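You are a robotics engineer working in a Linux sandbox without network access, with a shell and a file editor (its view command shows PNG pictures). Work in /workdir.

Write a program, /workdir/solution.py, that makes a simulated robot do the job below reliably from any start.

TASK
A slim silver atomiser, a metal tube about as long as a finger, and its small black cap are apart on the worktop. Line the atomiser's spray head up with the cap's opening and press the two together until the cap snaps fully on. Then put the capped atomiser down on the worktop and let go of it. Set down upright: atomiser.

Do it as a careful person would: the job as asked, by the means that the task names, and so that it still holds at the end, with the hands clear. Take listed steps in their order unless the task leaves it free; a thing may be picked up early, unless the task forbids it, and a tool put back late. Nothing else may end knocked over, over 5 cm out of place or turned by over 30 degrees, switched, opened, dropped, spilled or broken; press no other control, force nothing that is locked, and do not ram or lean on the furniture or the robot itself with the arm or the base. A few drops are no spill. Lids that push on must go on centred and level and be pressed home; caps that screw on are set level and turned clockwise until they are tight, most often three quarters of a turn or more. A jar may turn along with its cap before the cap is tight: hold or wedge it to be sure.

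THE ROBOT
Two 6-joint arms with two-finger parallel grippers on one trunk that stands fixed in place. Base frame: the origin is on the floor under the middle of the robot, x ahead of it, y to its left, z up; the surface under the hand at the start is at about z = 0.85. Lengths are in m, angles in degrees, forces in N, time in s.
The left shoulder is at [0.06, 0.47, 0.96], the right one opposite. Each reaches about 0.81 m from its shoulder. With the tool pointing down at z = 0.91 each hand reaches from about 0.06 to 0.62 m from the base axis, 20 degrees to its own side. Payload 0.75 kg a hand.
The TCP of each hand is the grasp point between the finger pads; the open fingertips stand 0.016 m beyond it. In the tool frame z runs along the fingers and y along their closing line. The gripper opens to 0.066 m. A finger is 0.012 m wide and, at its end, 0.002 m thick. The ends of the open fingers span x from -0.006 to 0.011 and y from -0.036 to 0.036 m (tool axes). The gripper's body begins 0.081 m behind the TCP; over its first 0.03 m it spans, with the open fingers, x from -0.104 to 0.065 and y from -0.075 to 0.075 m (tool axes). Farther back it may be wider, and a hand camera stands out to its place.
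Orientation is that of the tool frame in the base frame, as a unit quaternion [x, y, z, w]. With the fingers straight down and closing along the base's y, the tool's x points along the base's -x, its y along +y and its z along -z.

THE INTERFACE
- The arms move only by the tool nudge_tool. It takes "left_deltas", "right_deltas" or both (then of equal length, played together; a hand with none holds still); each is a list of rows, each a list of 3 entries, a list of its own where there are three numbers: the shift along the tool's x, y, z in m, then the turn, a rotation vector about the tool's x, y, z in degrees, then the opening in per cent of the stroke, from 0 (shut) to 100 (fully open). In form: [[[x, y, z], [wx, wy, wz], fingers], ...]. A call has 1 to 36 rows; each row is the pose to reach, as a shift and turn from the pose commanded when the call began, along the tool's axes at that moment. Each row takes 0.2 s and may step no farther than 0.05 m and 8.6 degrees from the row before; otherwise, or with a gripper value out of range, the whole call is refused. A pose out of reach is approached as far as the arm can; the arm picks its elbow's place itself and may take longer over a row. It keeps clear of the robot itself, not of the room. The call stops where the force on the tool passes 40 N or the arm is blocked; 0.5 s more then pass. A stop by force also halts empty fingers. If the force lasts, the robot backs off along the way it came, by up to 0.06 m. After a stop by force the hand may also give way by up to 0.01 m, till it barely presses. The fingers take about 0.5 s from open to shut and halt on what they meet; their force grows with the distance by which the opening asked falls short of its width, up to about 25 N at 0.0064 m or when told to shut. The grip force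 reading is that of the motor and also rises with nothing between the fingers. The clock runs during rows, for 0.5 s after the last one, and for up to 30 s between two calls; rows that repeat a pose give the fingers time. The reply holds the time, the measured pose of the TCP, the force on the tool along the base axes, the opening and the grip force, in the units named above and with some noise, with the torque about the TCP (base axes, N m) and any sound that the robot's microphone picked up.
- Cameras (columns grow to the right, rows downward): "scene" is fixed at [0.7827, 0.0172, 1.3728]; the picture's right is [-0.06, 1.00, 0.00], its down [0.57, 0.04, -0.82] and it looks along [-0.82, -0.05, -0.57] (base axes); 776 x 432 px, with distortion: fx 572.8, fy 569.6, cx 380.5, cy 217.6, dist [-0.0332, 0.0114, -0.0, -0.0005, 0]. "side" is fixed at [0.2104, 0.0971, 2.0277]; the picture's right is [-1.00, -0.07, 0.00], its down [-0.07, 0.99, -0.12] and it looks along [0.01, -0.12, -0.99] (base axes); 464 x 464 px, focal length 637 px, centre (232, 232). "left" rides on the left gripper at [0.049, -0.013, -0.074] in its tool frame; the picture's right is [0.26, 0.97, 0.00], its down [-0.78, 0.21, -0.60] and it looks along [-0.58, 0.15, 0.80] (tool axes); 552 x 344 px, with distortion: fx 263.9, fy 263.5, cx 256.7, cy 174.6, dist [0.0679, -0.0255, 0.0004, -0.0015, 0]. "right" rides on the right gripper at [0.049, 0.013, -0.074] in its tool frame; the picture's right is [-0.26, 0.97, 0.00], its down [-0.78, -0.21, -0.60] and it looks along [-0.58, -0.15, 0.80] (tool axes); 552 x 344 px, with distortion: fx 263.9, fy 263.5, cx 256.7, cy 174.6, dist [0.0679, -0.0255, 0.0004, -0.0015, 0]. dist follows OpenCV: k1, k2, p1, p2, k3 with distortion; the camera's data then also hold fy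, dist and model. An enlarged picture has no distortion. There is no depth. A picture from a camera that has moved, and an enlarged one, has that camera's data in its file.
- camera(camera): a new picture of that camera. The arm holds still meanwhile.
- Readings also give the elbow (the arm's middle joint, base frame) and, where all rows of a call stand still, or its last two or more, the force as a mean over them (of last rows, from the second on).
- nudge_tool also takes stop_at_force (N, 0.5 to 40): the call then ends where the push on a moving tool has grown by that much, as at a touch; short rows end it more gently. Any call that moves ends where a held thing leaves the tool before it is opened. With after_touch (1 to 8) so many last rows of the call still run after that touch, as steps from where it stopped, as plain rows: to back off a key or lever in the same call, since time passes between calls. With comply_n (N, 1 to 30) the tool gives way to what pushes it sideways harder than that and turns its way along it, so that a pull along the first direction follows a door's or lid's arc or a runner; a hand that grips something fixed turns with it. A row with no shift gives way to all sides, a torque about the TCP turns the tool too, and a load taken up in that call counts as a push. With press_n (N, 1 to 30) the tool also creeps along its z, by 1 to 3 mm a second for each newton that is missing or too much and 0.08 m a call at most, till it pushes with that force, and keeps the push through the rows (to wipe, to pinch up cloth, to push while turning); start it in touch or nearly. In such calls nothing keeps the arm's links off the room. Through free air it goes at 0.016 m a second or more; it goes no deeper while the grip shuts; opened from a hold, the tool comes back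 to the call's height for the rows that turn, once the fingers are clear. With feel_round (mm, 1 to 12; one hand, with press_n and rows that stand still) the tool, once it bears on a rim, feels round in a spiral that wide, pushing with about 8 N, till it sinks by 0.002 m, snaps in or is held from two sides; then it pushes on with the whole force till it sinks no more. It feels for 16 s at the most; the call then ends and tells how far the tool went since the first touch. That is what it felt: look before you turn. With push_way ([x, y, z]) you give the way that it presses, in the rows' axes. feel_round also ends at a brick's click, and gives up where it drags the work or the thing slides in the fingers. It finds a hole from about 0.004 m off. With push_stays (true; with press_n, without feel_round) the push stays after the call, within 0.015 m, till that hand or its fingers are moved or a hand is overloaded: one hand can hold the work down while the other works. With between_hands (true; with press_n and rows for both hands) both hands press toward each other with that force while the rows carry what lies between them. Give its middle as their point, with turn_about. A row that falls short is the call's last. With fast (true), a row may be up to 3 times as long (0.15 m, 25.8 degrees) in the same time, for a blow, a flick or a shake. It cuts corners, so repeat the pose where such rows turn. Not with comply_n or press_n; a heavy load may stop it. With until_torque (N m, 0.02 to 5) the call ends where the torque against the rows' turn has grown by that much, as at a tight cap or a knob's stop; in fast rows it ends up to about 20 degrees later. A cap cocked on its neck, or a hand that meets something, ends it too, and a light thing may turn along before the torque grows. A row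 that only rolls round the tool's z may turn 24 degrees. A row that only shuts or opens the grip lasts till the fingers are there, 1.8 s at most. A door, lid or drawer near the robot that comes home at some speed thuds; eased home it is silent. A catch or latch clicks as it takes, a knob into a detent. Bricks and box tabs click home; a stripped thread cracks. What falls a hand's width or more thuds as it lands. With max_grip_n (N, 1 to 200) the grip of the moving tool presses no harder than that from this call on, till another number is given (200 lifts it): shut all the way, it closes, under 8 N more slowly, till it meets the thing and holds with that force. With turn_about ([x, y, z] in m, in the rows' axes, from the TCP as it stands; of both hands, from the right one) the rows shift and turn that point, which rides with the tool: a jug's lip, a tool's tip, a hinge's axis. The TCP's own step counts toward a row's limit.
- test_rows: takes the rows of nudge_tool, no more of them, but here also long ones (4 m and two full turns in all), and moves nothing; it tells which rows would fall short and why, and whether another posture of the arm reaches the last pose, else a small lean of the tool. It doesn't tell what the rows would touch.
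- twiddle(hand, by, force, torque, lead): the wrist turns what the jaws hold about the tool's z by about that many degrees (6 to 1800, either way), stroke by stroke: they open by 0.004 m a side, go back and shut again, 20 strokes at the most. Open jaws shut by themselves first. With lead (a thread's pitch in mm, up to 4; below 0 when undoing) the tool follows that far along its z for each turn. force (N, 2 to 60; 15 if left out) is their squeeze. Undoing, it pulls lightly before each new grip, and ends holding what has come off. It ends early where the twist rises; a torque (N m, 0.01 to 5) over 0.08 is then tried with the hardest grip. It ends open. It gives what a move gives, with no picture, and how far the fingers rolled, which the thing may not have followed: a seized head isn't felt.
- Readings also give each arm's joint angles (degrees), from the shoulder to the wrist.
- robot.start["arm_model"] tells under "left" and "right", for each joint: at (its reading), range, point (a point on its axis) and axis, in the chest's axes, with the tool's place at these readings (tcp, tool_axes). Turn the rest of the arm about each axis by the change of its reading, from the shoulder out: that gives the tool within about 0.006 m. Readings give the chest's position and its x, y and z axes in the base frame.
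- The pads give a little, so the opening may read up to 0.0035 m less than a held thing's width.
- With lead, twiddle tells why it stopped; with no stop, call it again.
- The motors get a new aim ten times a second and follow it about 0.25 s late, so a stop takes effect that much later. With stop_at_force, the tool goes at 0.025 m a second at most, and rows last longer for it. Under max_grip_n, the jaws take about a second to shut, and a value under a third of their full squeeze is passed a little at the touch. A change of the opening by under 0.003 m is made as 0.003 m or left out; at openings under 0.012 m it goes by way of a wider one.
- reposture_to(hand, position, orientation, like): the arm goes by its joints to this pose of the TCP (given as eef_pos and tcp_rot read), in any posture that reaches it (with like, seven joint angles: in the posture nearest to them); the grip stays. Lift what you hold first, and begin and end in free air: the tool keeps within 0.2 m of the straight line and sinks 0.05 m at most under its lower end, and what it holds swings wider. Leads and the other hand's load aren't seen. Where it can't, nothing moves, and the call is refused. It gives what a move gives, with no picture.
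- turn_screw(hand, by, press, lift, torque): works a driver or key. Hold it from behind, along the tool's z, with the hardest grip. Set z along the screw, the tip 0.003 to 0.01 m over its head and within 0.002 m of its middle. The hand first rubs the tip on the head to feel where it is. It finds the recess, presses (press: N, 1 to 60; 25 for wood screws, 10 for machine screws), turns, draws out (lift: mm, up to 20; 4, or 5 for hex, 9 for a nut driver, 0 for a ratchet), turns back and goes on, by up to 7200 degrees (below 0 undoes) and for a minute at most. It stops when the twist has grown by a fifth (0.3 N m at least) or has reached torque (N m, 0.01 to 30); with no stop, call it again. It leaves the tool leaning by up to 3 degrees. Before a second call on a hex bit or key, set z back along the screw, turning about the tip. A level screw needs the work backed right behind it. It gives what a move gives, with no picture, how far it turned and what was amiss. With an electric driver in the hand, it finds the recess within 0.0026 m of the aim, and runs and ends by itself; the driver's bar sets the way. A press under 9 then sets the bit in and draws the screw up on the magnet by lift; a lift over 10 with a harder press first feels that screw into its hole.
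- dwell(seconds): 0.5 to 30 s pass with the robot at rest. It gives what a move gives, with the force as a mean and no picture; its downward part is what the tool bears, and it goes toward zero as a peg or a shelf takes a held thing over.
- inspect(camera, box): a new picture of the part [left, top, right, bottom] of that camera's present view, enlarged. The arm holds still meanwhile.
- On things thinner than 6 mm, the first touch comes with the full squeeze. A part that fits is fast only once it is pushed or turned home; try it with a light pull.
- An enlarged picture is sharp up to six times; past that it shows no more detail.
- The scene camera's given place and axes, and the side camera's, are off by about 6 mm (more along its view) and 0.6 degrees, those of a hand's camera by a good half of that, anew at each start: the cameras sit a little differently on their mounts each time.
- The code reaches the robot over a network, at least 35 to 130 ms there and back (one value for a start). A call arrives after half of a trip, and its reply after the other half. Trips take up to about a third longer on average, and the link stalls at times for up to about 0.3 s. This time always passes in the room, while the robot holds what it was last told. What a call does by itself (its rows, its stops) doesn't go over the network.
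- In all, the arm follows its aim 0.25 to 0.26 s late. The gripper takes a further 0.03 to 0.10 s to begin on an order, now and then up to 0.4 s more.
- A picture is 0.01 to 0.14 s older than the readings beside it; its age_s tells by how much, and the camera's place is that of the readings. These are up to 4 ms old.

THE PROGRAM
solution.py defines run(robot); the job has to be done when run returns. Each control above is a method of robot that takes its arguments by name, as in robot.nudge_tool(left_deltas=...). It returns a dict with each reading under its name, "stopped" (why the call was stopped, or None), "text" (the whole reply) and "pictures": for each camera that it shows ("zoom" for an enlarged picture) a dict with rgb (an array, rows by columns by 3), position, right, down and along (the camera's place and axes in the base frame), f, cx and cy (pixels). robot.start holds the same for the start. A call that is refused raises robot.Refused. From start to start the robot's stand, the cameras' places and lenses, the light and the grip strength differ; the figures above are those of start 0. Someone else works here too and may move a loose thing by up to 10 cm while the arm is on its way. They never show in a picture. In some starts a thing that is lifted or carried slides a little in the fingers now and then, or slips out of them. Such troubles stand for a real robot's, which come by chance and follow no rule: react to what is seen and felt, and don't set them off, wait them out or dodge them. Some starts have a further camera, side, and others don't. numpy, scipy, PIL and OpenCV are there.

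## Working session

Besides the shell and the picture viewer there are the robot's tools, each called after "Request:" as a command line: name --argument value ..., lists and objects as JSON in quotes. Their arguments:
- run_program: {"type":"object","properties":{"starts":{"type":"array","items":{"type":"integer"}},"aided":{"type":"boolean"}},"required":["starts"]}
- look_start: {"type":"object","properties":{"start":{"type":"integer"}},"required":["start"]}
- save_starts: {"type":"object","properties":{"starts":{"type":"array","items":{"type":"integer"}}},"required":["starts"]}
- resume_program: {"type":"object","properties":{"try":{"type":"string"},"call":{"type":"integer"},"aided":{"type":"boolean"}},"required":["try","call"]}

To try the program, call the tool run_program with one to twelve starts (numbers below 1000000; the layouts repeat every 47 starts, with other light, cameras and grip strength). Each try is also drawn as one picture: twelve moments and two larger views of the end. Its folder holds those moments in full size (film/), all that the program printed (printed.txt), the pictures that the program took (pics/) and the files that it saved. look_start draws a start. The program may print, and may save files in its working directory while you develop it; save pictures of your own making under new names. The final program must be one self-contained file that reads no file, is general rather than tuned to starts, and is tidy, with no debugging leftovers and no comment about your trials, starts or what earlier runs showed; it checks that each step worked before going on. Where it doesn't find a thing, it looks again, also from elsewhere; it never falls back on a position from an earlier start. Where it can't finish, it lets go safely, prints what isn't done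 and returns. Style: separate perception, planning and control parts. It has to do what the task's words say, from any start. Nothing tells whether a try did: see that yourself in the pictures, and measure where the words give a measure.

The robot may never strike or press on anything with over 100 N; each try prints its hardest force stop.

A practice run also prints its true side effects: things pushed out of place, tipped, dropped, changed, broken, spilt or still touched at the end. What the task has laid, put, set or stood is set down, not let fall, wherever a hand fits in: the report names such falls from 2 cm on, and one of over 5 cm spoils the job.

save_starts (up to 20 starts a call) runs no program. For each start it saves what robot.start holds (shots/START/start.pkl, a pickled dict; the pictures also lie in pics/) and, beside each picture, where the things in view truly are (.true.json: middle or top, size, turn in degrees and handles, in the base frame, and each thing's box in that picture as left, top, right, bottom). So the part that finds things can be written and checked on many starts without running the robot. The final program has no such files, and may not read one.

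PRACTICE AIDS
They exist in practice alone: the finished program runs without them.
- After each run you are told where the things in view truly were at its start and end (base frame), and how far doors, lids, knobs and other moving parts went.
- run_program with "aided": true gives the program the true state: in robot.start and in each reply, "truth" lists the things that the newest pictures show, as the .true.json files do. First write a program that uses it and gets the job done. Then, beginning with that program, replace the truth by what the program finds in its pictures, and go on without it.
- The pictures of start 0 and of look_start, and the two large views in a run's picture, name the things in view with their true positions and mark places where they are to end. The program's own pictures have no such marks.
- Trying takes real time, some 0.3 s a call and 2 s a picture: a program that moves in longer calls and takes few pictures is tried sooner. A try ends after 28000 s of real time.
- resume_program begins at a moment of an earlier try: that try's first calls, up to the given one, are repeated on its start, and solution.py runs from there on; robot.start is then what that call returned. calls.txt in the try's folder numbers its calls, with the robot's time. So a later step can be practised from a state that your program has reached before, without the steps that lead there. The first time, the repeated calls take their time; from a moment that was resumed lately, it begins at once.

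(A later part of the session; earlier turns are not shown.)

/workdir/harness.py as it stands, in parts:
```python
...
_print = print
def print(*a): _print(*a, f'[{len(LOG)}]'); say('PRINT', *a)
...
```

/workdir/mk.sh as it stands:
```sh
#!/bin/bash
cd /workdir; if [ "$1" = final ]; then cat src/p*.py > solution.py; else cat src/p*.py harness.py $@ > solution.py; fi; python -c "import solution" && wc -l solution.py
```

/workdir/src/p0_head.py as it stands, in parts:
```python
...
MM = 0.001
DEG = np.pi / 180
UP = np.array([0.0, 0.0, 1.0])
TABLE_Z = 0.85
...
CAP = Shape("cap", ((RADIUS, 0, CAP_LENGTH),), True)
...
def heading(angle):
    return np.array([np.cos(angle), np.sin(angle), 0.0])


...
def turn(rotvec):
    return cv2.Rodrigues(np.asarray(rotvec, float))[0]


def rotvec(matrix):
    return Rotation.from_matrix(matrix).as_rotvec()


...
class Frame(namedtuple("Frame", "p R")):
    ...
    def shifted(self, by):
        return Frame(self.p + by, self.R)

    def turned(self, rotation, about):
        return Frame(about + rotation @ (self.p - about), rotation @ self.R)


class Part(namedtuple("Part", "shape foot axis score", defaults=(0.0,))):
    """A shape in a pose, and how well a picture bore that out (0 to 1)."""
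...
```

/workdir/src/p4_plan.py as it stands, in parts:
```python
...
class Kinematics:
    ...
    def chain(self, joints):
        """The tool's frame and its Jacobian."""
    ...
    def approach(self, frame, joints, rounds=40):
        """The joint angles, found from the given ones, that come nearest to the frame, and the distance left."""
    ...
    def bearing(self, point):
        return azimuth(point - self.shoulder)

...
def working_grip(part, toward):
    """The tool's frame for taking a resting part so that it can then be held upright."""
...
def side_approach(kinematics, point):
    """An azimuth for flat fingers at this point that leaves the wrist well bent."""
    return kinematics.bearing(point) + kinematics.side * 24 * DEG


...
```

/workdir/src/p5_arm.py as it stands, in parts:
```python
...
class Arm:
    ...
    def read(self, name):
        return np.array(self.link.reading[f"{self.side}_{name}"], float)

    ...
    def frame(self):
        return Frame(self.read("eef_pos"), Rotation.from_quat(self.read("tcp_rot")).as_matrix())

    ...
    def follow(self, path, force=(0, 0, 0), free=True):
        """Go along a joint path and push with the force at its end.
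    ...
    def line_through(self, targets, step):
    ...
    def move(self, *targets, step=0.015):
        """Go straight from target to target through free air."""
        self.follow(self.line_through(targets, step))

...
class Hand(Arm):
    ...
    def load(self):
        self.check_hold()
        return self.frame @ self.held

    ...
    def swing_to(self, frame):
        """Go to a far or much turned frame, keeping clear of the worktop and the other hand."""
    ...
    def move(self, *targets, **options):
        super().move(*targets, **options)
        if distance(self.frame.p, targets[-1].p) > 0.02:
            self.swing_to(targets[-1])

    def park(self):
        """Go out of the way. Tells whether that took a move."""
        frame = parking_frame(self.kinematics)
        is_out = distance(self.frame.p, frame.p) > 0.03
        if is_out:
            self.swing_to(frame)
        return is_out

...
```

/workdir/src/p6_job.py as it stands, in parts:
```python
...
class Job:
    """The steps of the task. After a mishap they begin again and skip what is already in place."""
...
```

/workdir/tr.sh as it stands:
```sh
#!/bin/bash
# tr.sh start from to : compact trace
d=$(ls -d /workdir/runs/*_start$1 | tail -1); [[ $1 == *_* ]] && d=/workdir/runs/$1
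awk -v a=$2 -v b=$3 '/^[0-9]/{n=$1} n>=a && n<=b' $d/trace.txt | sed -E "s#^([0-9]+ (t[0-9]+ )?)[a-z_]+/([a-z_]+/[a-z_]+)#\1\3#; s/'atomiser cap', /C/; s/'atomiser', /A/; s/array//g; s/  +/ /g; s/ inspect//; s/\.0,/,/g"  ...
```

```bash
cd /workdir; ./tr.sh 105 0 50
```

```text
0 locate/find scene camera []
1 find/decide scene []
 fit atomis 0.5 [422.5 -43.4 852.4] [-1. 0. 0.] moved [-5.2 -1.8 -5.4] 2.9
 fit atomis 0.11 [426.7 -41.8 857.7] [ 1. 0.04 -0.01] moved [-1. -0.2 -0. ] 0.6
2 locate/find scene camera []
3 find/decide scene []
 fit cap 0.39 [455.8 85.1 859. ] [-0.03 0.03 1. ] moved [-0. -0.2 -3.5] 2.2
 fit cap 0.21 [458.1 85.8 857.2] [-1. 0.09 -0.02] moved [ 2.6 0.3 -0.5] 1.1
 fit cap 0.21 [457.8 84.6 857.3] [ 0.97 -0.25 0. ] moved [ 2.3 -0.9 -0.5] 35.1
 fit cap 0.21 [457.9 85.9 856.6] [-1. 0.09 -0.02] moved [ 2.4 0.4 -1.1] 45.2
 fit cap 0.11 [451.5 91.3 857. ] [-0.15 -0.99 -0.02] moved [-2.6 5.6 -0.7] 1.8
4 locate/find side camera []
5 find/decide side []
 fit cap 0.22 [407.8 272.8 858.2] [0.3 0.95 0. ] moved [-0. -3. 0.4] 10.3
 fit cap 0.19 [412.2 269. 861.2] [-0.05 -0.06 1. ] moved [ 5.6 -5.7 -1.3] 4.5
 fit cap 0.16 [414.1 275. 857. ] [-0.36 0.93 0.04] moved [ 6.8 -0.3 -0.8] 16.0
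 fit cap 0.25 [408.9 275.2 857. ] [-0.32 -0.95 0.03] moved [ 1.6 -0.2 -0.7] 34.9
6 find/decide side []
 fit cap 0.24 [ 378.9 -163.3 857.2] [-0.57 -0.82 0.06] moved [-9.2 3.7 -0.6] 33.2
 fit cap 0.18 [ 388.2 -163. 856.7] [ 0.81 -0.59 0.06] moved [ 0.1 4. -1.1] 32.1
 fit cap 0.23 [ 371.5 -163.6 862.9] [0.04 0.05 1. ] moved [-14.8 1.8 0.4] 3.4
 fit cap 0.19 [ 388.9 -163.7 854.7] [-0.81 0.59 -0.04] moved [ 0.8 3.4 -3.1] 13.3
7 find/decide side []
 fit cap 0.21 [410.2 142. 857.8] [-1. 0.07 -0.04] moved [-2. -9.2 0. ] 11.7
 fit cap 0.31 [425.8 145.9 859.7] [-0.02 -1. -0.05] moved [13.6 -5.4 2. ] 14.5
 fit cap 0.17 [403.8 160.7 856.3] [-0.44 0.9 0.02] moved [-8.5 9.5 -1.4] 3.6
8 find/decide side []
 fit cap 0.27 [450.4 116.4 858.4] [-1. 0.02 -0.06] moved [1.4 3.9 0.7] 13.5
 fit cap 0.16 [453.1 116.3 863.5] [-0.02 -0. 1. ] moved [7.2 3.3 1. ] 1.0
9 t19 park/swing_to l 14 [ 281. 270.5 1050.2] w 0.0659 Fz 7.6 
10 t22 park/swing_to r 15 [ 279.2 -271.5 1051.3] w 0.0659 Fz 6.1 
11 locate/find scene camera []
12 find/decide scene []
 fit cap 0.41 [454.7 85.9 855.8] [-0.04 -0.02 1. ] moved [-1.2 0.5 -6.7] 2.3
 fit cap 0.21 [458.4 85.7 858.1] [-1. 0.09 -0.02] moved [2.3 0.2 0.3] 2.7
 fit cap 0.2 [457.6 85.9 856.6] [-1. 0.08 0.01] moved [ 1.5 0.4 -1.1] 46.7
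 fit cap 0.22 [457.5 84.6 856. ] [ 0.97 -0.24 0.05] moved [ 1.3 -0.9 -1.7] 34.0
 fit cap 0.14 [451.1 91.2 856.1] [-0.15 -0.99 -0.01] moved [-3. 5.6 -1.7] 1.9
13 locate/find side camera []
14 find/decide side []
 fit cap 0.21 [329.6 288.6 858.7] [0.64 0.77 0.03] moved [-2.5 3.4 0.9] 1.9
15 find/decide side []
 fit cap 0.61 [457.5 83.8 855.1] [ 0.05 -0. 1. ] moved [ 3.6 -0.6 -7.4] 2.8
16 t34 pick_up/swing_to r 32 [427. -42.5 942.8] w 0.0659 Fz -1.7 
17 pick_up/find right camera []
18 find/decide right []
 fit atomis 0.33 [419.1 -54.5 857.3] [-1. -0.04 0.01] moved [-1.7 0. -0.4] 2.0
 fit atomis 0.13 [416.2 -54.1 876.1] [ 1. 0.07 -0. ] moved [-4.5 0.4 18.4] 4.1
19 t37 move/move r 5 [417.7 -54. 891.2] w 0.05 Fz -2.4 
20 look/check right []
 fit atomis 0.59 [418.6 -52.9 857.1] [-1. -0.03 0.02] moved [-0.4 1.6 -0.2] 0.6
21 t38 move/move r 2 [413.7 -53. 887.7] w 0.05 Fz -3.6 
22 t40 close_in/lower_to_touch r 3 [413.4 -54.6 884.6] w 0.05 Fz 3.4 
23 t41 close_in/lower_to_touch r 4 [413.5 -51.7 884.7] w 0.05 Fz 3.0 
24 t43 close_in/lower_to_touch r 6 [414.4 -52.1 882.8] w 0.05 Fz 2.5 
25 t44 lower_to_touch/press r 2 [414.6 -53.4 881.9] w 0.05 Fz -1.4 
26 look/check right []
 fit atomis 0.58 [418.9 -52.5 858. ] [-1. -0.03 0.03] moved [ 0.3 0.4 -8.7] 0.8
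27 t46 grasp/set_opening r 3 [414.6 -53.1 881.5] w 0.0 Fz -2.2 
PRINT Starting over: the atomiser is not in the right hand.
28 t48 back_off/set_opening r 3 [415.1 -53.6 881.9] w 0.0497 Fz -0.4 
29 t49 move/move r 5 [415.3 -53.7 931.9] w 0.0497 Fz -8.9 
30 locate/find scene camera []
31 find/decide scene []
 fit atomis 0.1 [400.7 -84.2 891.9] [0.02 0.06 1. ] moved [10.5 5.5 -1.1] 3.9
32 locate/find side camera []
33 find/decide side []
 fit atomis 0.15 [439.3 84.4 892.2] [-0.09 0. 1. ] moved [ 1.3 -1.1 -0.8] 4.9
34 t58 park/swing_to r 32 [ 279. -272. 1056.5] w 0.0497 Fz 3.1 
35 locate/find scene camera []
36 find/decide scene []
 fit atomis 0.46 [422.7 -44.5 853.2] [-1. 0. -0.02] moved [-7.5 -1.1 -4.6] 1.8
 fit atomis 0.09 [426.3 -43.1 858. ] [ 1. 0.1 -0.01] moved [-3.9 0.3 0.2] 4.2
37 t67 pick_up/swing_to r 31 [426.5 -45.6 941.6] w 0.0655 Fz -0.8 
38 pick_up/find right camera []
39 find/decide right []
 fit atomis 0.36 [418.9 -56.1 857.1] [-1. -0.03 0.02] moved [-1.5 -0.4 -0.7] 2.9
 fit atomis 0.1 [418. -55.9 863.6] [ 1. -0. 0.02] moved [-2.4 -0.3 5.8] 1.6
40 t70 move/move r 5 [417.7 -57.6 891.1] w 0.0497 Fz 1.3 
41 look/check right []
 fit atomis 0.59 [418.4 -54. 857. ] [-1. -0.03 0.01] moved [-0.5 2. -0.1] 0.6
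42 t71 move/move r 2 [414. -54.1 890.4] w 0.0497 Fz -2.6 
43 t72 close_in/lower_to_touch r 3 [414.6 -54.5 888.1] w 0.0497 Fz 5.4 
44 t74 close_in/lower_to_touch r 4 [414.6 -53.7 886. ] w 0.0497 Fz 1.3 
45 t76 close_in/lower_to_touch r 6 [414.1 -53.3 880.9] w 0.0497 Fz 2.5 
46 t77 close_in/lower_to_touch r 5 [414.5 -53.3 877.9] w 0.0497 Fz 5.9 
47 t79 close_in/lower_to_touch r 6 [414.4 -53.2 871.7] w 0.0497 Fz 6.1 
48 t80 close_in/lower_to_touch r 5 [414.5 -52.9 868.3] w 0.0497 Fz 3.8 
49 t82 close_in/lower_to_touch r 6 [414.7 -52.5 867.2] w 0.0497 Fz 4.9 
50 t84 close_in/lower_to_touch r 7 [414.6 -52.1 867.1] w 0.05 Fz 11.1 
```

```bash
cd /workdir; cat > lu.py <<'E'
import sys,glob,re,numpy as np
np.set_printoptions(precision=1,suppress=True,linewidth=200,floatmode='fixed')
num=lambda s:np.array([float(x) for x in re.findall(r'-?\d+\.?\d*',s)])
for b in sys.argv[1:]:
  for d in sorted(glob.glob(f'runs/{b}*')):
    L=open(d+'/trace.txt').read().split('\n'); print(d[5:]); r=None; prev=None
    for l in L:
        m=re.match(r'\d+ t\d+ (\S+) l \d+ (\[.*?\])',l)
        if m:
            r=num(m[2])
            if 'feel_round' in m[1] and 'since' in l: print('    feel',l[l.index('touch:'):][:40]); prev=None
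        if 'fused' in l:
            a=re.findall(r'\[.*?\]',l); o,ln=num(a[0]),num(a[1])
            err='' if prev is None else r-prev
            print('   n',l.split()[2],'off',o,'lean',ln,'r-off',r-o,'move err',err); prev=r-o+[0,0,4]
E
python lu.py 024 | sed 's/  */ /g'
```

```text
024_start100
 n 2 off [ 8.2 -4.5 8.5] lean [-2.4 0.1] r-off [418.5 -40.2 958.3] move err 
 n 2 off [-0.7 -0.9 -2.1] lean [ 1.0 -1.5] r-off [419.5 -39.9 959.0] move err [ 0.3 -0.6 -5.4]
 n 2 off [-0.1 1.5 6.9] lean [-0.5 0.4] r-off [419.2 -40.2 959.4] move err [-0.4 1.2 3.3]
 n 2 off [ 1.1 -0.0 7.2] lean [-0.4 0.2] r-off [419.1 -40.0 959.6] move err [1.0 0.2 3.4]
 n 2 off [-1.2 0.9 2.4] lean [0.4 0.7] r-off [419.5 -40.6 959.2] move err [-0.8 0.3 -2.0]
 n 2 off [-0.4 -1.8 4.7] lean [ 0.1 -1.1] r-off [418.8 -40.1 958.9] move err [-1.1 -1.3 0.4]
 feel touch: [-0.0005, 0.0002, -0.0011]', 'hea
024_start101
 n 2 off [ 9.9 -10.9 8.5] lean [ 2.4 -0.9] r-off [397.0 -5.5 963.3] move err 
 n 2 off [ 0.2 2.0 -3.3] lean [ 1.3 -0.5] r-off [394.9 -7.7 961.8] move err [-1.9 -0.2 -8.8]
 n 2 off [ 0.9 -0.2 13.4] lean [-2.1 0.6] r-off [393.4 -6.5 962.5] move err [-0.6 1.0 10.1]
 n 2 off [-2.9 1.8 2.8] lean [ 2.7 -0.8] r-off [395.8 -7.6 960.6] move err [-0.5 0.7 -3.1]
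 n 2 off [ 3.7 -2.7 5.9] lean [-3.5 2.8] r-off [392.1 -6.5 960.9] move err [ 0.0 -1.6 2.2]
 n 2 off [-3.8 0.3 4.7] lean [ 3.7 -2.5] r-off [396.9 -8.0 961.4] move err [ 1.0 -1.2 1.2]
 feel touch: [0.0071, -0.0017, -0.0273]', 'sto
 n 2 off [-0.3 -3.6 12.8] lean [-0.5 0.8] r-off [394.4 -6.5 962.8] move err 
 n 2 off [-0.9 -0.6 4.1] lean [-0.0 1.4] r-off [394.7 -7.6 961.7] move err [-0.6 -1.7 -1.0]
 n 1 off [-7.7 4.9 10.5] lean [-2.6 0.7] r-off [403.8 -12.3 957.0] move err [1.4 0.2 1.8]
 n 2 off [ 0.7 -1.1 -4.9] lean [ 2.7 -0.3] r-off [400.9 -11.1 962.6] move err [-2.2 0.1 -3.3]
 n 2 off [ 4.7 -1.0 3.6] lean [-0.7 1.3] r-off [398.3 -10.8 962.4] move err [ 2.1 -0.7 -0.6]
 n 2 off [-1.5 0.6 4.8] lean [ 0.3 -0.1] r-off [399.1 -11.6 962.4] move err [-0.7 -0.2 0.8]
 feel touch: [-0.0012, 0.0005, -0.0021]', 'hea
024_start102
 n 2 off [-1.0 -0.6 18.4] lean [-5.2 4.2] r-off [375.0 -53.6 958.8] move err 
 n 2 off [-4.1 0.1 3.3] lean [-0.2 0.5] r-off [378.4 -53.9 958.0] move err [-0.7 -0.2 -1.5]
 n 2 off [ 1.6 -0.5 5.3] lean [-0.4 -1.2] r-off [378.3 -53.5 958.5] move err [ 1.5 -0.1 1.8]
 n 2 off [ 0.5 -0.0 3.9] lean [-0.1 1.3] r-off [378.5 -53.4 958.2] move err [ 0.7 0.1 -0.4]
024_start103
 n 2 off [ 0.5 -1.7 18.2] lean [-2.4 1.4] r-off [ 370.8 -111.0 959.1] move err 
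 n 2 off [-1.2 1.2 1.2] lean [ 0.0 -0.3] r-off [ 372.6 -111.5 958.8] move err [ 0.6 0.7 -3.1]
 n 2 off [ 2.5 -1.4 6.6] lean [-0.8 0.4] r-off [ 372.0 -110.6 958.8] move err [ 1.9 -0.5 2.6]
 n 2 off [-1.1 1.3 -0.1] lean [ 0.2 -0.3] r-off [ 373.0 -111.6 959.2] move err [-0.1 0.3 -3.7]
 n 2 off [-0.0 -1.4 6.9] lean [-0.9 1.1] r-off [ 372.2 -111.0 959.4] move err [-0.8 -0.8 3.1]
 n 2 off [-0.6 -0.6 5.3] lean [-0.5 1.5] r-off [ 372.6 -110.8 958.7] move err [-0.2 -0.4 0.6]
024_start104
 n 2 off [ 0.0 -0.4 15.7] lean [-4.7 3.5] r-off [320.1 -85.7 956.5] move err 
 n 2 off [-2.2 2.4 1.2] lean [ 2.2 -1.4] r-off [321.9 -87.7 955.9] move err [-0.4 0.4 -3.4]
 n 2 off [ 2.7 -0.7 2.9] lean [-0.9 -0.8] r-off [320.3 -86.9 956.6] move err [ 1.1 0.1 -0.4]
 n 2 off [ 1.0 -0.2 2.6] lean [-0.1 0.6] r-off [321.0 -86.5 956.3] move err [ 1.7 0.2 -1.7]
 n 2 off [-0.5 0.2 6.6] lean [ 0.7 -0.6] r-off [321.1 -86.7 956.9] move err [-0.4 0.0 3.2]
024_start105
 n 2 off [ 0.1 -1.0 16.6] lean [-10.1 7.6] r-off [416.6 -41.9 958.8] move err 
 n 2 off [-0.8 -0.6 1.9] lean [-1.6 1.6] r-off [419.5 -44.6 957.8] move err [ 2.1 -3.3 -3.1]
 n 1 off [-8.4 4.9 12.5] lean [-4.2 1.3] r-off [430.8 -49.9 952.5] move err [ 2.9 -0.4 3.2]
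 n 2 off [ 8.9 -4.0 0.3] lean [3.1 0.2] r-off [420.6 -45.5 957.7] move err [-1.3 0.4 1.5]
 n 2 off [ 0.3 -0.2 -2.0] lean [ 3.1 -4.2] r-off [421.7 -46.6 957.9] move err [ 1.4 -1.3 -5.8]
 n 2 off [0.2 0.6 5.4] lean [-0.8 0.4] r-off [420.0 -44.5 958.9] move err [-1.5 2.7 2.4]
 feel touch: [0.0016, 0.0001, -0.012]', 'heard
024_start106
 n 2 off [ 9.6 -7.2 7.5] lean [-5.0 3.2] r-off [407.5 9.9 954.1] move err 
 n 2 off [-2.4 1.9 -0.8] lean [ 1.7 -2.3] r-off [410.9 7.8 955.3] move err [ 1.0 -0.2 -3.6]
 n 2 off [ 2.5 -2.5 8.7] lean [-2.2 1.5] r-off [408.8 9.3 955.1] move err [ 0.4 -1.0 4.5]
 n 2 off [-2.8 1.6 1.7] lean [ 2.1 -1.7] r-off [410.9 8.2 955.2] move err [-0.7 0.5 -2.2]
 n 2 off [ 1.6 -1.2 6.9] lean [-1.9 1.6] r-off [409.5 9.3 955.4] move err [ 0.2 -0.1 3.1]
 n 2 off [-0.5 0.1 3.3] lean [ 0.9 -0.8] r-off [410.5 8.4 955.4] move err [ 0.5 -0.8 -0.7]
024_start107
 n 2 off [ 0.4 -0.3 16.2] lean [-3.5 3.2] r-off [371.4 -52.0 953.2] move err 
 n 2 off [-0.8 0.1 1.8] lean [-1.8 0.6] r-off [372.2 -52.7 952.8] move err [-0.0 -0.6 -2.6]
 n 2 off [1.2 1.2 6.4] lean [-0.2 0.7] r-off [372.3 -53.9 953.4] move err [1.3 0.0 3.0]
 n 2 off [ 0.3 -1.0 4.5] lean [ 0.5 -0.6] r-off [372.5 -54.2 952.7] move err [ 0.5 -1.3 -0.2]
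 n 2 off [0.2 0.4 3.3] lean [-0.6 -1.2] r-off [372.6 -53.5 953.5] move err [0.3 1.1 0.1]
 feel touch: [0.0006, 0.0001, -0.0011]', 'hear
024_start108
 n 2 off [-2.3 2.4 16.5] lean [-4.5 3.2] r-off [380.8 -83.1 957.1] move err 
 n 2 off [-2.1 1.5 2.1] lean [ 0.3 -0.1] r-off [381.9 -84.9 956.5] move err [-1.0 -0.3 -2.5]
 n 2 off [ 3.6 -2.3 5.9] lean [-1.5 0.7] r-off [380.9 -83.9 956.5] move err [ 2.6 -1.3 1.9]
 n 2 off [-0.9 1.2 -0.3] lean [-0.5 0.6] r-off [381.7 -84.3 957.3] move err [-0.1 0.8 -3.5]
 n 2 off [2.0 1.2 8.9] lean [-0.2 1.0] r-off [381.4 -85.3 957.6] move err [1.7 0.2 5.2]
 n 2 off [-1.3 -1.0 4.2] lean [-1.3 0.5] r-off [381.5 -84.7 957.0] move err [-1.2 -0.4 -0.4]
 feel touch: [0.0003, -0.0001, -0.001]', 'hear
024_start109
 n 2 off [13.3 -0.5 5.1] lean [0.6 0.6] r-off [329.6 -80.4 956.8] move err 
 n 2 off [-0.8 -0.4 4.5] lean [ 0.9 -1.6] r-off [330.4 -79.4 956.4] move err [0.0 0.6 0.1]
 n 2 off [-1.6 -0.8 6.1] lean [-0.8 -0.6] r-off [330.6 -78.4 956.7] move err [-1.4 0.2 2.4]
 n 2 off [1.2 1.7 2.9] lean [1.1 1.7] r-off [331.1 -79.1 956.2] move err [ 1.7 1.0 -1.6]
 n 2 off [-0.8 -0.8 5.4] lean [-0.5 -2.2] r-off [330.7 -79.1 956.3] move err [-1.2 -0.8 1.5]
 n 2 off [-1.6 -0.9 3.5] lean [ 1.0 -0.6] r-off [331.3 -77.9 955.6] move err [-1.0 0.3 -1.2]
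```

View /workdir/runs/024_start101/film.png

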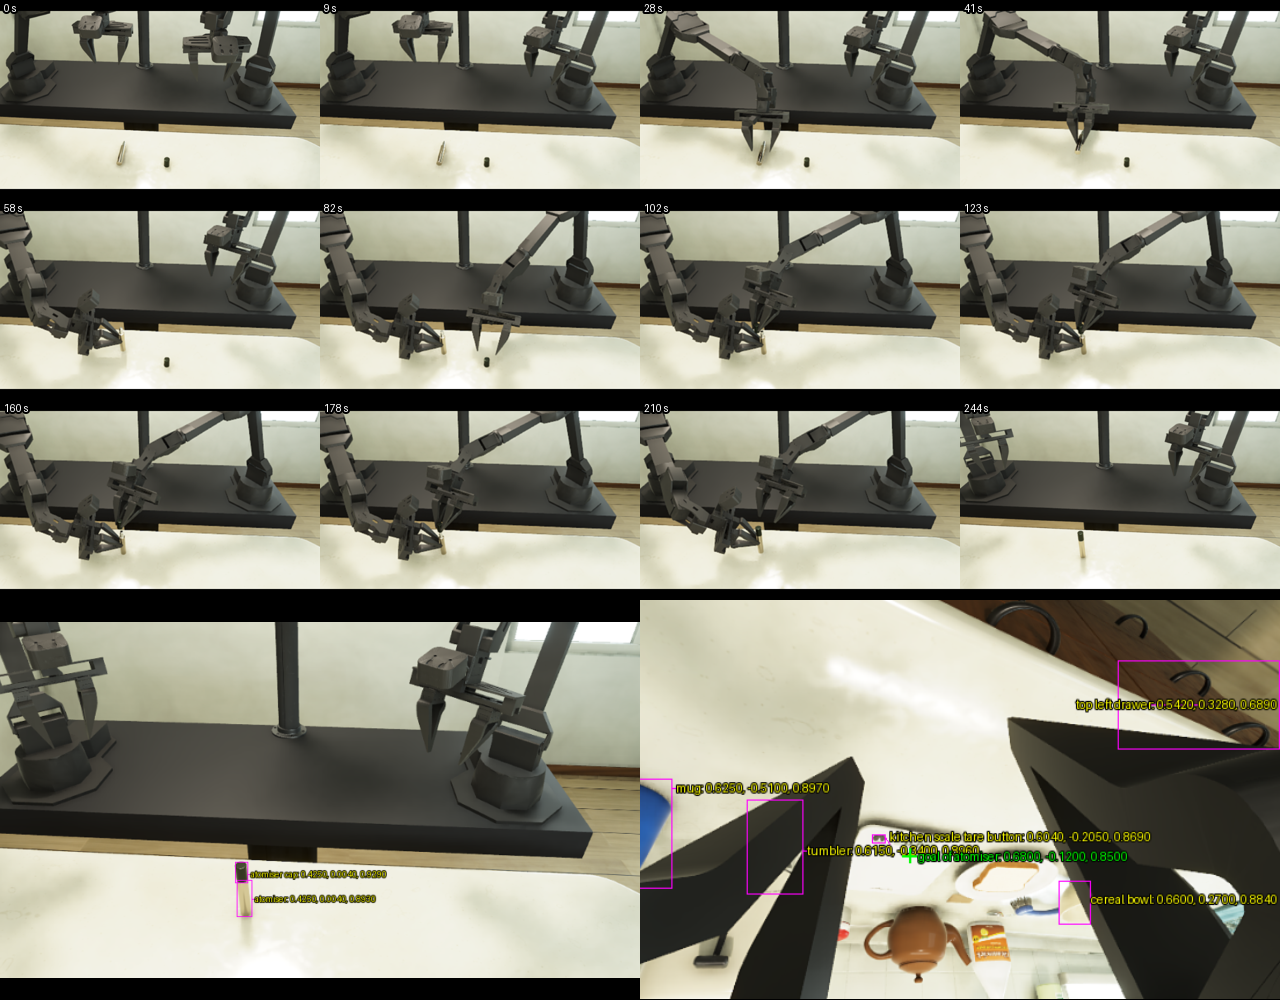

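```bash
cd /workdir; cat > sc2.py <<'E'

def scenario(robot):
    job = Job(robot); c, h = job.hands
    h.park()
    spot = np.array([0.37, -0.05, TABLE_Z + 0.12])
    held = Part(CAP, np.zeros(3), UP)
    base = working_grip(Part(CAP, spot, UP), side_approach(c.kinematics, spot))
    c.swing_to(base.shifted(0.03 * UP))
    c.move(base, step=5 * MM)
    rng = np.random.default_rng(1); rows = []
    def go(targets, step):
        j0 = c.joints; path = c.line_through(targets, step)
        c.follow(path, free=False)
        aim = c.kinematics.approach(c.aim, j0)[0]
        rows.append(dict(j0=j0, path=np.array(path), aim=aim, j1=c.joints, target=targets[-1].p, got=c.frame.p, F=c.read('ft_force')))
    for k in range(16):
        t = base.shifted(rng.normal(size=3) * [1.5 * MM, 1.5 * MM, 0]).turned(turn(rng.normal(size=3) * [1, 1, 0] * DEG * (k >= 8)), spot)
        go([t.shifted(0.016 * UP), t], 3 * MM)
    for k in range(8):
        t = base.shifted(rng.normal(size=3) * [1.5 * MM, 1.5 * MM, 0])
        go([t.shifted(0.016 * UP)], 3 * MM)
        for g in (12, 8, 4, 0): go([t.shifted(g * MM * UP)], 3 * MM)
    pickle.dump((rows, c.kinematics.chain(c.joints)[1]), open('rows.pkl', 'wb'))
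E
./mk.sh sc2.py
```

```text
1723 solution.py
```

Request:
run_program --starts '[101,103,106]' --aided true

```text
start 101: the program ran to its end; ended at 115 s after 59 calls; force stops 0; side effects: none; picture: runs/025_start101/film.png
truly, at the start (base frame, m): atomiser middle [0.417, 0.0, 0.858], turned -90.0 degrees; worktop top [0.68, -0.12, 0.85], turned -90.0 degrees; atomiser cap middle [0.45, 0.13, 0.862], turned -90.0 degrees; cereal bowl middle [0.66, 0.27, 0.884], turned -90.0 degrees; sponge middle [0.63, 0.43, 0.866]; kitchen scale tare button middle [0.604, -0.205, 0.869], slid to -0.0 (shut 0.0, open 0.002); slice of bread middle [0.679, 0.069, 0.863]; side plate middle [0.68, 0.07, 0.86], turned -90.0 degrees; top left drawer middle [0.542, 0.328, 0.689], slid to 0.0 (shut 0.0, open 0.4)
truly, at the end (base frame, m): atomiser middle [0.417, 0.0, 0.858], turned -90.0 degrees; worktop top [0.68, -0.12, 0.85], turned -90.0 degrees; atomiser cap middle [0.45, 0.13, 0.862], turned -90.0 degrees; kitchen scale tare button middle [0.604, -0.205, 0.869], slid to -0.0 (shut 0.0, open 0.002); slice of bread middle [0.679, 0.069, 0.863]; side plate middle [0.68, 0.07, 0.86], turned -90.0 degrees; top right drawer middle [0.542, -0.118, 0.689], slid to 0.0 (shut 0.0, open 0.4); kitchen scale middle [0.69, -0.15, 0.859], turned -90.0 degrees; tumbler middle [0.615, -0.34, 0.896], turned -90.0 degrees; cereal bowl middle [0.66, 0.27, 0.884], turned -90.0 degrees; mug middle [0.625, -0.51, 0.897], turned -110.0 degrees
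truly, parts that move: kitchen scale tare button slides from 0 (shut) to 2 (open) mm: -0 at the start, -0 to -0 on the way, -0 at the end; top left drawer slides from 0 (shut) to 400 (open) mm: 0 at the start, 0 to 0 on the way, 0 at the end; top right drawer slides from 0 (shut) to 400 (open) mm: 0 at the start, 0 to 0 on the way, 0 at the end
calls 59 pics 0 cpu 1 t 114.8

start 103: the program ran to its end; ended at 115 s after 59 calls; force stops 0; side effects: none; picture: runs/025_start103/film.png
truly, at the start (base frame, m): atomiser middle [0.367, -0.1, 0.858], turned -90.0 degrees; worktop top [0.63, -0.22, 0.85], turned -90.0 degrees; atomiser cap middle [0.4, 0.03, 0.862], turned -90.0 degrees; cereal bowl middle [0.61, 0.17, 0.884], turned -90.0 degrees; kitchen scale tare button middle [0.554, -0.305, 0.869], slid to -0.0 (shut 0.0, open 0.002); slice of bread middle [0.629, -0.031, 0.863]; side plate middle [0.63, -0.03, 0.86], turned -90.0 degrees; sponge middle [0.58, 0.33, 0.866]; top left drawer middle [0.492, 0.228, 0.689], slid to 0.0 (shut 0.0, open 0.4); kitchen scale middle [0.64, -0.25, 0.859], turned -90.0 degrees; tumbler middle [0.565, -0.44, 0.896], turned -90.0 degrees; top right drawer middle [0.492, -0.218, 0.689], slid to 0.0 (shut 0.0, open 0.4); dish brush middle [0.735, 0.19, 0.87], turned -87.0 degrees
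truly, at the end (base frame, m): atomiser middle [0.367, -0.1, 0.858], turned -90.0 degrees; worktop top [0.63, -0.22, 0.85], turned -90.0 degrees; atomiser cap middle [0.4, 0.03, 0.862], turned -90.0 degrees; slice of bread middle [0.629, -0.031, 0.863]; side plate middle [0.63, -0.03, 0.86], turned -90.0 degrees; cereal bowl middle [0.61, 0.17, 0.884], turned -90.0 degrees; kitchen scale middle [0.64, -0.25, 0.859], turned -90.0 degrees; top right drawer middle [0.492, -0.218, 0.689], slid to 0.0 (shut 0.0, open 0.4); tumbler middle [0.565, -0.44, 0.896], turned -90.0 degrees; top left drawer middle [0.492, 0.228, 0.689], slid to 0.0 (shut 0.0, open 0.4); tea bag middle [0.772, -0.05, 0.854], turned -84.0 degrees; dish brush middle [0.735, 0.19, 0.87], turned -87.0 degrees
truly, parts that move: kitchen scale tare button slides from 0 (shut) to 2 (open) mm: -0 at the start, -0 to -0 on the way, -0 at the end; top left drawer slides from 0 (shut) to 400 (open) mm: 0 at the start, 0 to 0 on the way, 0 at the end; top right drawer slides from 0 (shut) to 400 (open) mm: 0 at the start, 0 to 0 on the way, 0 at the end
calls 59 pics 0 cpu 1 t 114.8

start 106: the program ran to its end; ended at 115 s after 59 calls; force stops 0; side effects: none; picture: runs/025_start106/film.png
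truly, at the start (base frame, m): atomiser middle [0.417, 0.0, 0.858], turned -90.0 degrees; worktop top [0.68, -0.12, 0.85], turned -90.0 degrees; atomiser cap middle [0.45, 0.13, 0.862], turned -90.0 degrees; kitchen scale tare button middle [0.604, -0.205, 0.869], slid to -0.0 (shut 0.0, open 0.002); top right drawer middle [0.542, -0.118, 0.689], slid to 0.0 (shut 0.0, open 0.4); kitchen scale middle [0.69, -0.15, 0.859], turned -90.0 degrees; tumbler middle [0.615, -0.34, 0.896], turned -90.0 degrees; slice of bread middle [0.679, 0.07, 0.863]; side plate middle [0.68, 0.07, 0.86], turned -90.0 degrees; cereal bowl middle [0.66, 0.27, 0.884], turned -90.0 degrees
truly, at the end (base frame, m): atomiser middle [0.417, 0.0, 0.858], turned -90.0 degrees; worktop top [0.68, -0.12, 0.85], turned -90.0 degrees; atomiser cap middle [0.45, 0.13, 0.862], turned -90.0 degrees; kitchen scale tare button middle [0.604, -0.205, 0.869], slid to -0.0 (shut 0.0, open 0.002); slice of bread middle [0.679, 0.07, 0.863]; top right drawer middle [0.542, -0.118, 0.689], slid to 0.0 (shut 0.0, open 0.4); side plate middle [0.68, 0.07, 0.86], turned -90.0 degrees; kitchen scale middle [0.69, -0.15, 0.859], turned -90.0 degrees; tumbler middle [0.615, -0.34, 0.896], turned -90.0 degrees; cereal bowl middle [0.66, 0.27, 0.884], turned -90.0 degrees
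truly, parts that move: kitchen scale tare button slides from 0 (shut) to 2 (open) mm: -0 at the start, -0 to -0 on the way, -0 at the end; top right drawer slides from 0 (shut) to 400 (open) mm: 0 at the start, 0 to 0 on the way, 0 at the end
calls 59 pics 0 cpu 1 t 115.3
```

```bash
cd /workdir; cat > j1.py <<'E'
import pickle,sys,numpy as np
np.set_printoptions(precision=2,suppress=True,linewidth=200,floatmode='fixed',sign=' ')
D=np.degrees
for s in sys.argv[1:]:
    rows,J=pickle.load(open(f'runs/{s}/rows.pkl','rb')); print(s); print(J[:3]*1000*np.pi/180)
    for r in rows[:31]:
        p=r['path']; last=p[-1]-(p[-3] if len(p)>2 else r['j0'])
        print(''.join('+' if x>0.0005 else '-' if x<-0.0005 else '0' for x in last), D(r['j1']-r['aim']), D(r['j1']-p[-1]), np.round((r['got']-r['target'])*1000,1))
E
python j1.py 025_start101 025_start103 | sed 's/  */ /g'
```

```text
025_start101
[[ -9.07 0.24 -1.45 -1.67 0.56 0.00]
 [ -5.38 -0.55 3.38 -0.33 3.11 0.00]
 [ -0.00 -10.46 -7.27 -1.32 -1.48 0.00]]
0++--+ [ 0.02 -0.17 -0.17 0.15 0.11 0.24] [ 0.03 0.28 0.08 0.05 0.01 0.29] [-0.40 -0.00 -3.60]
0++--+ [-0.03 -0.19 -0.09 -0.50 -0.35 0.65] [ 0.05 0.26 0.16 -0.60 -0.45 0.70] [ 0.10 -1.00 -2.40]
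0++--+ [-0.06 -0.27 -0.82 0.54 0.51 -0.65] [-0.02 0.18 -0.57 0.44 0.41 -0.60] [ 0.50 -0.80 1.10]
0++--+ [-0.10 -0.28 -0.37 0.58 0.23 -0.49] [-0.07 0.17 -0.12 0.48 0.13 -0.44] [ 0.10 0.10 -1.80]
0++--+ [-0.23 -0.46 -0.22 -0.09 0.01 0.13] [-0.15 -0.01 0.03 -0.19 -0.09 0.18] [ 1.60 0.70 0.30]
0++--+ [ 0.02 -0.19 -0.45 -0.01 -0.01 0.03] [-0.06 0.26 -0.20 -0.11 -0.11 0.08] [ 1.00 -0.80 -1.00]
0++--+ [-0.04 -0.16 -0.16 0.32 -0.12 -0.17] [ 0.04 0.29 0.09 0.22 -0.22 -0.12] [-0.90 -0.80 -3.60]
0++--+ [ 0.13 -0.08 -0.22 -0.59 -0.06 0.76] [ 0.05 0.37 0.03 -0.69 -0.16 0.81] [ 0.60 -0.70 -2.90]
0++--+ [-0.02 -0.06 -0.72 0.52 0.32 -0.40] [-0.10 0.39 -0.47 0.42 0.22 -0.35] [ 1.10 -0.70 -1.50]
0++--+ [-0.02 -0.35 -0.47 -0.09 0.39 0.20] [ 0.06 0.10 -0.22 -0.19 0.29 0.25] [ 0.30 -0.20 0.40]
0++--+ [-0.08 -0.18 -0.20 -0.47 0.01 0.58] [-0.16 0.27 0.05 -0.57 -0.09 0.63] [ 2.30 0.80 -2.30]
0++--+ [-0.04 -0.50 -0.21 0.18 -0.13 -0.01] [-0.09 -0.05 0.04 0.08 -0.23 0.04] [ 0.50 -0.10 0.40]
0++--+ [-0.01 -0.29 -0.46 -0.24 0.46 0.31] [ 0.07 0.16 -0.21 -0.34 0.36 0.36] [ 0.50 0.10 -0.20]
0++--+ [-0.19 -0.32 -0.15 -0.34 -0.21 0.66] [-0.11 0.13 0.10 -0.44 -0.31 0.71] [ 1.30 -0.00 -1.10]
0++--+ [ 0.01 -0.19 -0.57 -0.04 0.14 0.15] [-0.07 0.26 -0.32 -0.14 0.04 0.20] [ 1.40 -0.70 -0.20]
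0++--+ [-0.06 -0.26 -0.54 0.17 0.04 -0.20] [-0.14 0.19 -0.29 0.07 -0.06 -0.15] [ 1.60 -0.60 0.20]
+---+- [-0.40 2.04 0.74 0.09 -0.66 0.42] [-0.32 0.89 0.49 -0.01 -0.56 0.37] [ 2.20 1.00 -12.00]
+-0-0+ [-0.20 1.88 -0.16 -0.01 0.14 0.09] [-0.12 0.73 -0.17 -0.11 0.17 0.14] [ 1.80 0.20 -6.50]
+-+--+ [-0.25 1.67 -0.32 0.17 0.10 -0.07] [-0.17 0.52 -0.07 0.07 -0.00 -0.02] [ 1.60 0.30 -5.00]
+-+--+ [-0.24 1.48 -0.55 0.33 0.32 -0.22] [-0.16 0.33 -0.30 0.23 0.22 -0.17] [ 1.70 0.30 -1.90]
+-+--+ [-0.17 1.25 -0.47 0.31 0.28 -0.32] [-0.09 0.10 -0.22 0.21 0.18 -0.27] [ 0.90 0.20 0.00]
0--++- [-0.16 1.67 0.46 0.33 -0.27 -0.07] [-0.10 0.52 0.21 0.43 -0.17 -0.12] [-0.10 0.10 -7.30]
+-+--+ [-0.14 1.47 -0.29 -0.45 0.12 0.33] [-0.06 0.32 -0.04 -0.55 0.02 0.38] [ 1.60 0.20 -2.40]
+-++-+ [-0.02 1.30 -0.38 -0.01 0.15 -0.01] [ 0.04 0.15 -0.13 0.05 0.05 0.04] [-0.20 -0.60 -0.80]
-++--+ [-0.01 -0.21 0.30 -0.09 -0.36 0.34] [-0.05 -0.07 0.55 -0.19 -0.46 0.39] [-0.30 0.80 -2.30]
++---+ [-0.09 -0.59 0.34 -0.07 -0.07 0.34] [-0.04 -0.14 0.09 -0.17 -0.14 0.39] [ 0.40 0.20 1.30]
0--++- [-0.06 2.10 0.75 -0.61 -0.44 0.78] [-0.03 0.95 0.50 -0.51 -0.34 0.73] [ 0.60 0.30 -12.30]
0-00-- [-0.10 1.85 0.01 0.31 0.25 0.05] [-0.06 0.70 -0.03 0.33 0.15 0.00] [ 0.30 0.10 -7.80]
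+-+--+ [-0.09 1.67 -0.06 -0.17 0.22 0.06] [-0.03 0.52 0.19 -0.27 0.12 0.11] [ 0.60 0.90 -6.60]
0-+--+ [-0.05 1.44 -0.15 -0.31 0.29 0.42] [-0.02 0.29 0.10 -0.41 0.19 0.47] [ 0.90 1.00 -3.50]
0-+--+ [-0.03 1.16 -0.36 -0.37 0.13 0.46] [-0.01 0.03 -0.11 -0.47 0.03 0.51] [ 1.10 -0.10 1.10]
025_start103
[[ -9.08 0.23 -1.46 -1.68 0.54 0.00]
 [ -5.35 -0.54 3.40 -0.34 3.09 -0.00]
 [ -0.00 -10.45 -7.27 -1.29 -1.52 0.00]]
0++--+ [ 0.14 -0.25 -0.45 0.27 0.44 -0.14] [ 0.06 0.20 -0.20 0.17 0.34 -0.09] [-0.30 -0.10 -1.40]
0++--+ [-0.01 -0.40 -0.20 0.52 0.10 -0.42] [ 0.07 0.05 0.05 0.42 0.00 -0.37] [-1.40 -0.30 -1.50]
0++--+ [ 0.00 -0.48 -0.43 0.69 0.19 -0.68] [ 0.02 -0.03 -0.18 0.59 0.09 -0.63] [-0.90 -0.60 0.70]
0++--+ [ 0.01 -0.49 -0.05 0.52 -0.24 -0.47] [ 0.00 -0.04 0.20 0.42 -0.34 -0.42] [-1.20 -0.50 -1.10]
0++--+ [-0.01 -0.33 -0.63 0.69 0.26 -0.67] [ 0.07 0.12 -0.38 0.59 0.16 -0.62] [-1.00 -1.40 0.50]
0++--+ [ 0.18 -0.48 -0.34 0.40 0.14 -0.38] [ 0.10 -0.03 -0.09 0.30 0.04 -0.33] [-1.30 -0.80 0.50]
0++--+ [-0.04 -0.41 0.13 -0.03 -0.29 -0.04] [ 0.04 0.04 0.38 -0.13 -0.39 0.01] [-0.90 -0.10 -2.50]
0++--+ [ 0.14 -0.37 -0.58 0.80 0.38 -0.79] [ 0.06 0.08 -0.33 0.70 0.28 -0.74] [-1.10 -0.90 0.20]
0++--+ [ 0.05 -0.34 0.07 0.66 -0.34 -0.32] [-0.03 0.11 0.32 0.56 -0.44 -0.27] [-1.40 -0.30 -3.60]
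0++--+ [-0.03 -0.57 -0.13 0.20 -0.01 -0.21] [ 0.05 -0.12 0.12 0.10 -0.11 -0.16] [-0.90 -0.20 0.40]
0++--+ [ 0.10 -0.29 -0.36 0.88 0.05 -0.69] [ 0.02 0.16 -0.11 0.78 -0.05 -0.64] [-1.20 -0.90 -1.80]
0++--+ [ 0.08 -0.47 -0.34 0.86 0.11 -0.93] [ 0.00 -0.02 -0.09 0.76 0.01 -0.88] [-1.20 -0.60 -0.10]
0++--+ [-0.02 -0.47 -0.39 0.65 0.17 -0.42] [ 0.06 -0.02 -0.14 0.55 0.07 -0.37] [-1.20 -0.70 0.40]
0++--+ [-0.11 -0.58 -0.05 0.94 -0.09 -0.90] [-0.03 -0.13 0.20 0.84 -0.19 -0.85] [-1.60 0.10 -1.00]
0++--+ [ 0.19 -0.42 -0.40 0.43 0.30 -0.36] [ 0.11 0.03 -0.15 0.33 0.20 -0.31] [-1.20 -0.60 0.00]
0++--+ [ 0.19 -0.46 -0.29 0.34 0.18 -0.22] [ 0.11 -0.01 -0.04 0.24 0.08 -0.17] [-1.30 -0.60 -0.00]
+---+- [-0.15 1.96 0.49 0.58 -0.17 -0.24] [-0.07 0.81 0.24 0.48 -0.07 -0.29] [ -0.40 0.20 -10.80]
+-+--+ [-0.11 1.74 -0.21 0.57 0.03 -0.21] [-0.04 0.59 0.04 0.47 -0.07 -0.16] [-0.40 -0.40 -7.00]
+-+--+ [-0.08 1.47 -0.14 0.48 -0.11 -0.19] [-0.04 0.32 0.11 0.38 -0.21 -0.14] [-0.50 -0.40 -4.30]
+-+--+ [-0.03 1.25 -0.19 0.33 -0.01 -0.03] [ 0.01 0.10 0.06 0.23 -0.11 0.02] [-0.60 -0.30 -1.60]
0++--+ [-0.03 -0.57 0.08 -0.06 -0.18 0.21] [-0.04 -0.12 0.33 -0.16 -0.28 0.26] [-0.10 0.60 -0.60]
0--++- [ 0.02 1.56 0.82 -0.15 -0.27 0.55] [ 0.03 0.41 0.57 -0.05 -0.17 0.50] [-0.90 0.90 -8.10]
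0----+ [ 0.02 1.40 0.12 0.60 0.24 -0.15] [-0.01 0.25 -0.12 0.50 0.14 -0.10] [-0.50 -0.30 -2.60]
0-+--+ [ 0.04 0.95 -0.09 0.15 -0.09 0.01] [ 0.05 0.02 0.16 0.05 -0.19 0.06] [-0.90 -0.40 -1.10]
-++--+ [ 0.07 -0.47 -0.15 0.01 -0.12 0.28] [ 0.02 -0.02 0.10 -0.09 -0.22 0.33] [-0.30 -0.40 -0.10]
0++--+ [ 0.01 -0.64 0.04 0.02 -0.14 0.26] [-0.01 -0.19 0.29 -0.08 -0.24 0.31] [-0.40 0.40 0.40]
0--++- [ 0.10 1.93 0.88 0.03 -0.43 0.41] [ 0.09 0.77 0.63 0.13 -0.33 0.36] [ -1.80 0.00 -12.30]
-----+ [ 0.01 1.71 0.33 0.77 -0.35 -0.38] [-0.07 0.56 0.08 0.67 -0.45 -0.33] [-0.70 -1.40 -6.60]
+-+--+ [-0.09 1.52 -0.56 0.97 0.19 -0.78] [-0.02 0.37 -0.31 0.87 0.10 -0.73] [-0.70 -1.20 -2.90]
0-+--+ [-0.03 1.29 -0.60 1.29 0.28 -1.19] [-0.01 0.14 -0.35 1.19 0.18 -1.14] [-1.30 -1.10 -0.80]
0++--+ [-0.01 -0.34 -0.71 1.07 0.42 -0.81] [ 0.00 -0.03 -0.46 0.97 0.32 -0.76] [-0.80 -0.90 1.90]
```

```bash
cd /workdir; cat > sc2.py <<'E'

def scenario(robot):
    job = Job(robot); c, h = job.hands
    h.park()
    spot = np.array([0.37, -0.05, TABLE_Z + 0.12]) + np.array([0.05, 0.05, 0]) * (int(abs(robot.start['left_eef_pos'][0]) * 1e4) % 3 - 1)
    base = working_grip(Part(CAP, spot, UP), side_approach(c.kinematics, spot))
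    c.swing_to(base.shifted(0.03 * UP))
    c.move(base, step=5 * MM)
    rng = np.random.default_rng(1); rows = []
    out = heading(c.kinematics.bearing(spot)); side = np.cross(UP, out)
    def go(name, targets, step, hold=0):
        j0 = c.joints; path = c.line_through(targets, step)
        c.follow(path + path[-1:] * hold, free=False)
        aim = c.kinematics.approach(c.aim, j0)[0]
        e = c.frame.p - targets[-1].p
        rows.append(dict(name=name, j0=j0, path=np.array(path), aim=aim, j1=c.joints, err=np.array([e @ out, e @ side, e[2]]) * 1000, rot=rotvec(c.frame.R @ targets[-1].R.T) / DEG))
    for name, off, step, hold in (('up16', (0, 0, 16), 3, 0), ('up16hold', (0, 0, 16), 3, 4), ('up30', (0, 0, 30), 3, 0), ('out', (10, 8, 20), 3, 0), ('in', (-10, 8, 20), 3, 0), ('out-', (10, -8, 20), 3, 0)):
        for k in range(10):
            t = base.shifted(rng.normal(size=3) * [1.5 * MM, 1.5 * MM, 0]).turned(turn(rng.normal(size=3) * [1, 1, 0] * DEG * 0.7), spot)
            go(name, [t.shifted((off[0] * out + off[1] * side + off[2] * UP) * MM), t], step * MM, hold)
    pickle.dump(rows, open('rows.pkl', 'wb'))
    for name in dict.fromkeys(r['name'] for r in rows):
        R = [r for r in rows if r['name'] == name][1:]
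        e = np.array([np.r_[r['err'], r['rot']] for r in R]); _print(name, np.round(e.mean(0), 1), np.round(e.std(0), 2), np.round(np.degrees(np.std([r['j1'] - r['aim'] for r in R], axis=0)), 2))
E
./mk.sh sc2.py
```

```text
1724 solution.py
```

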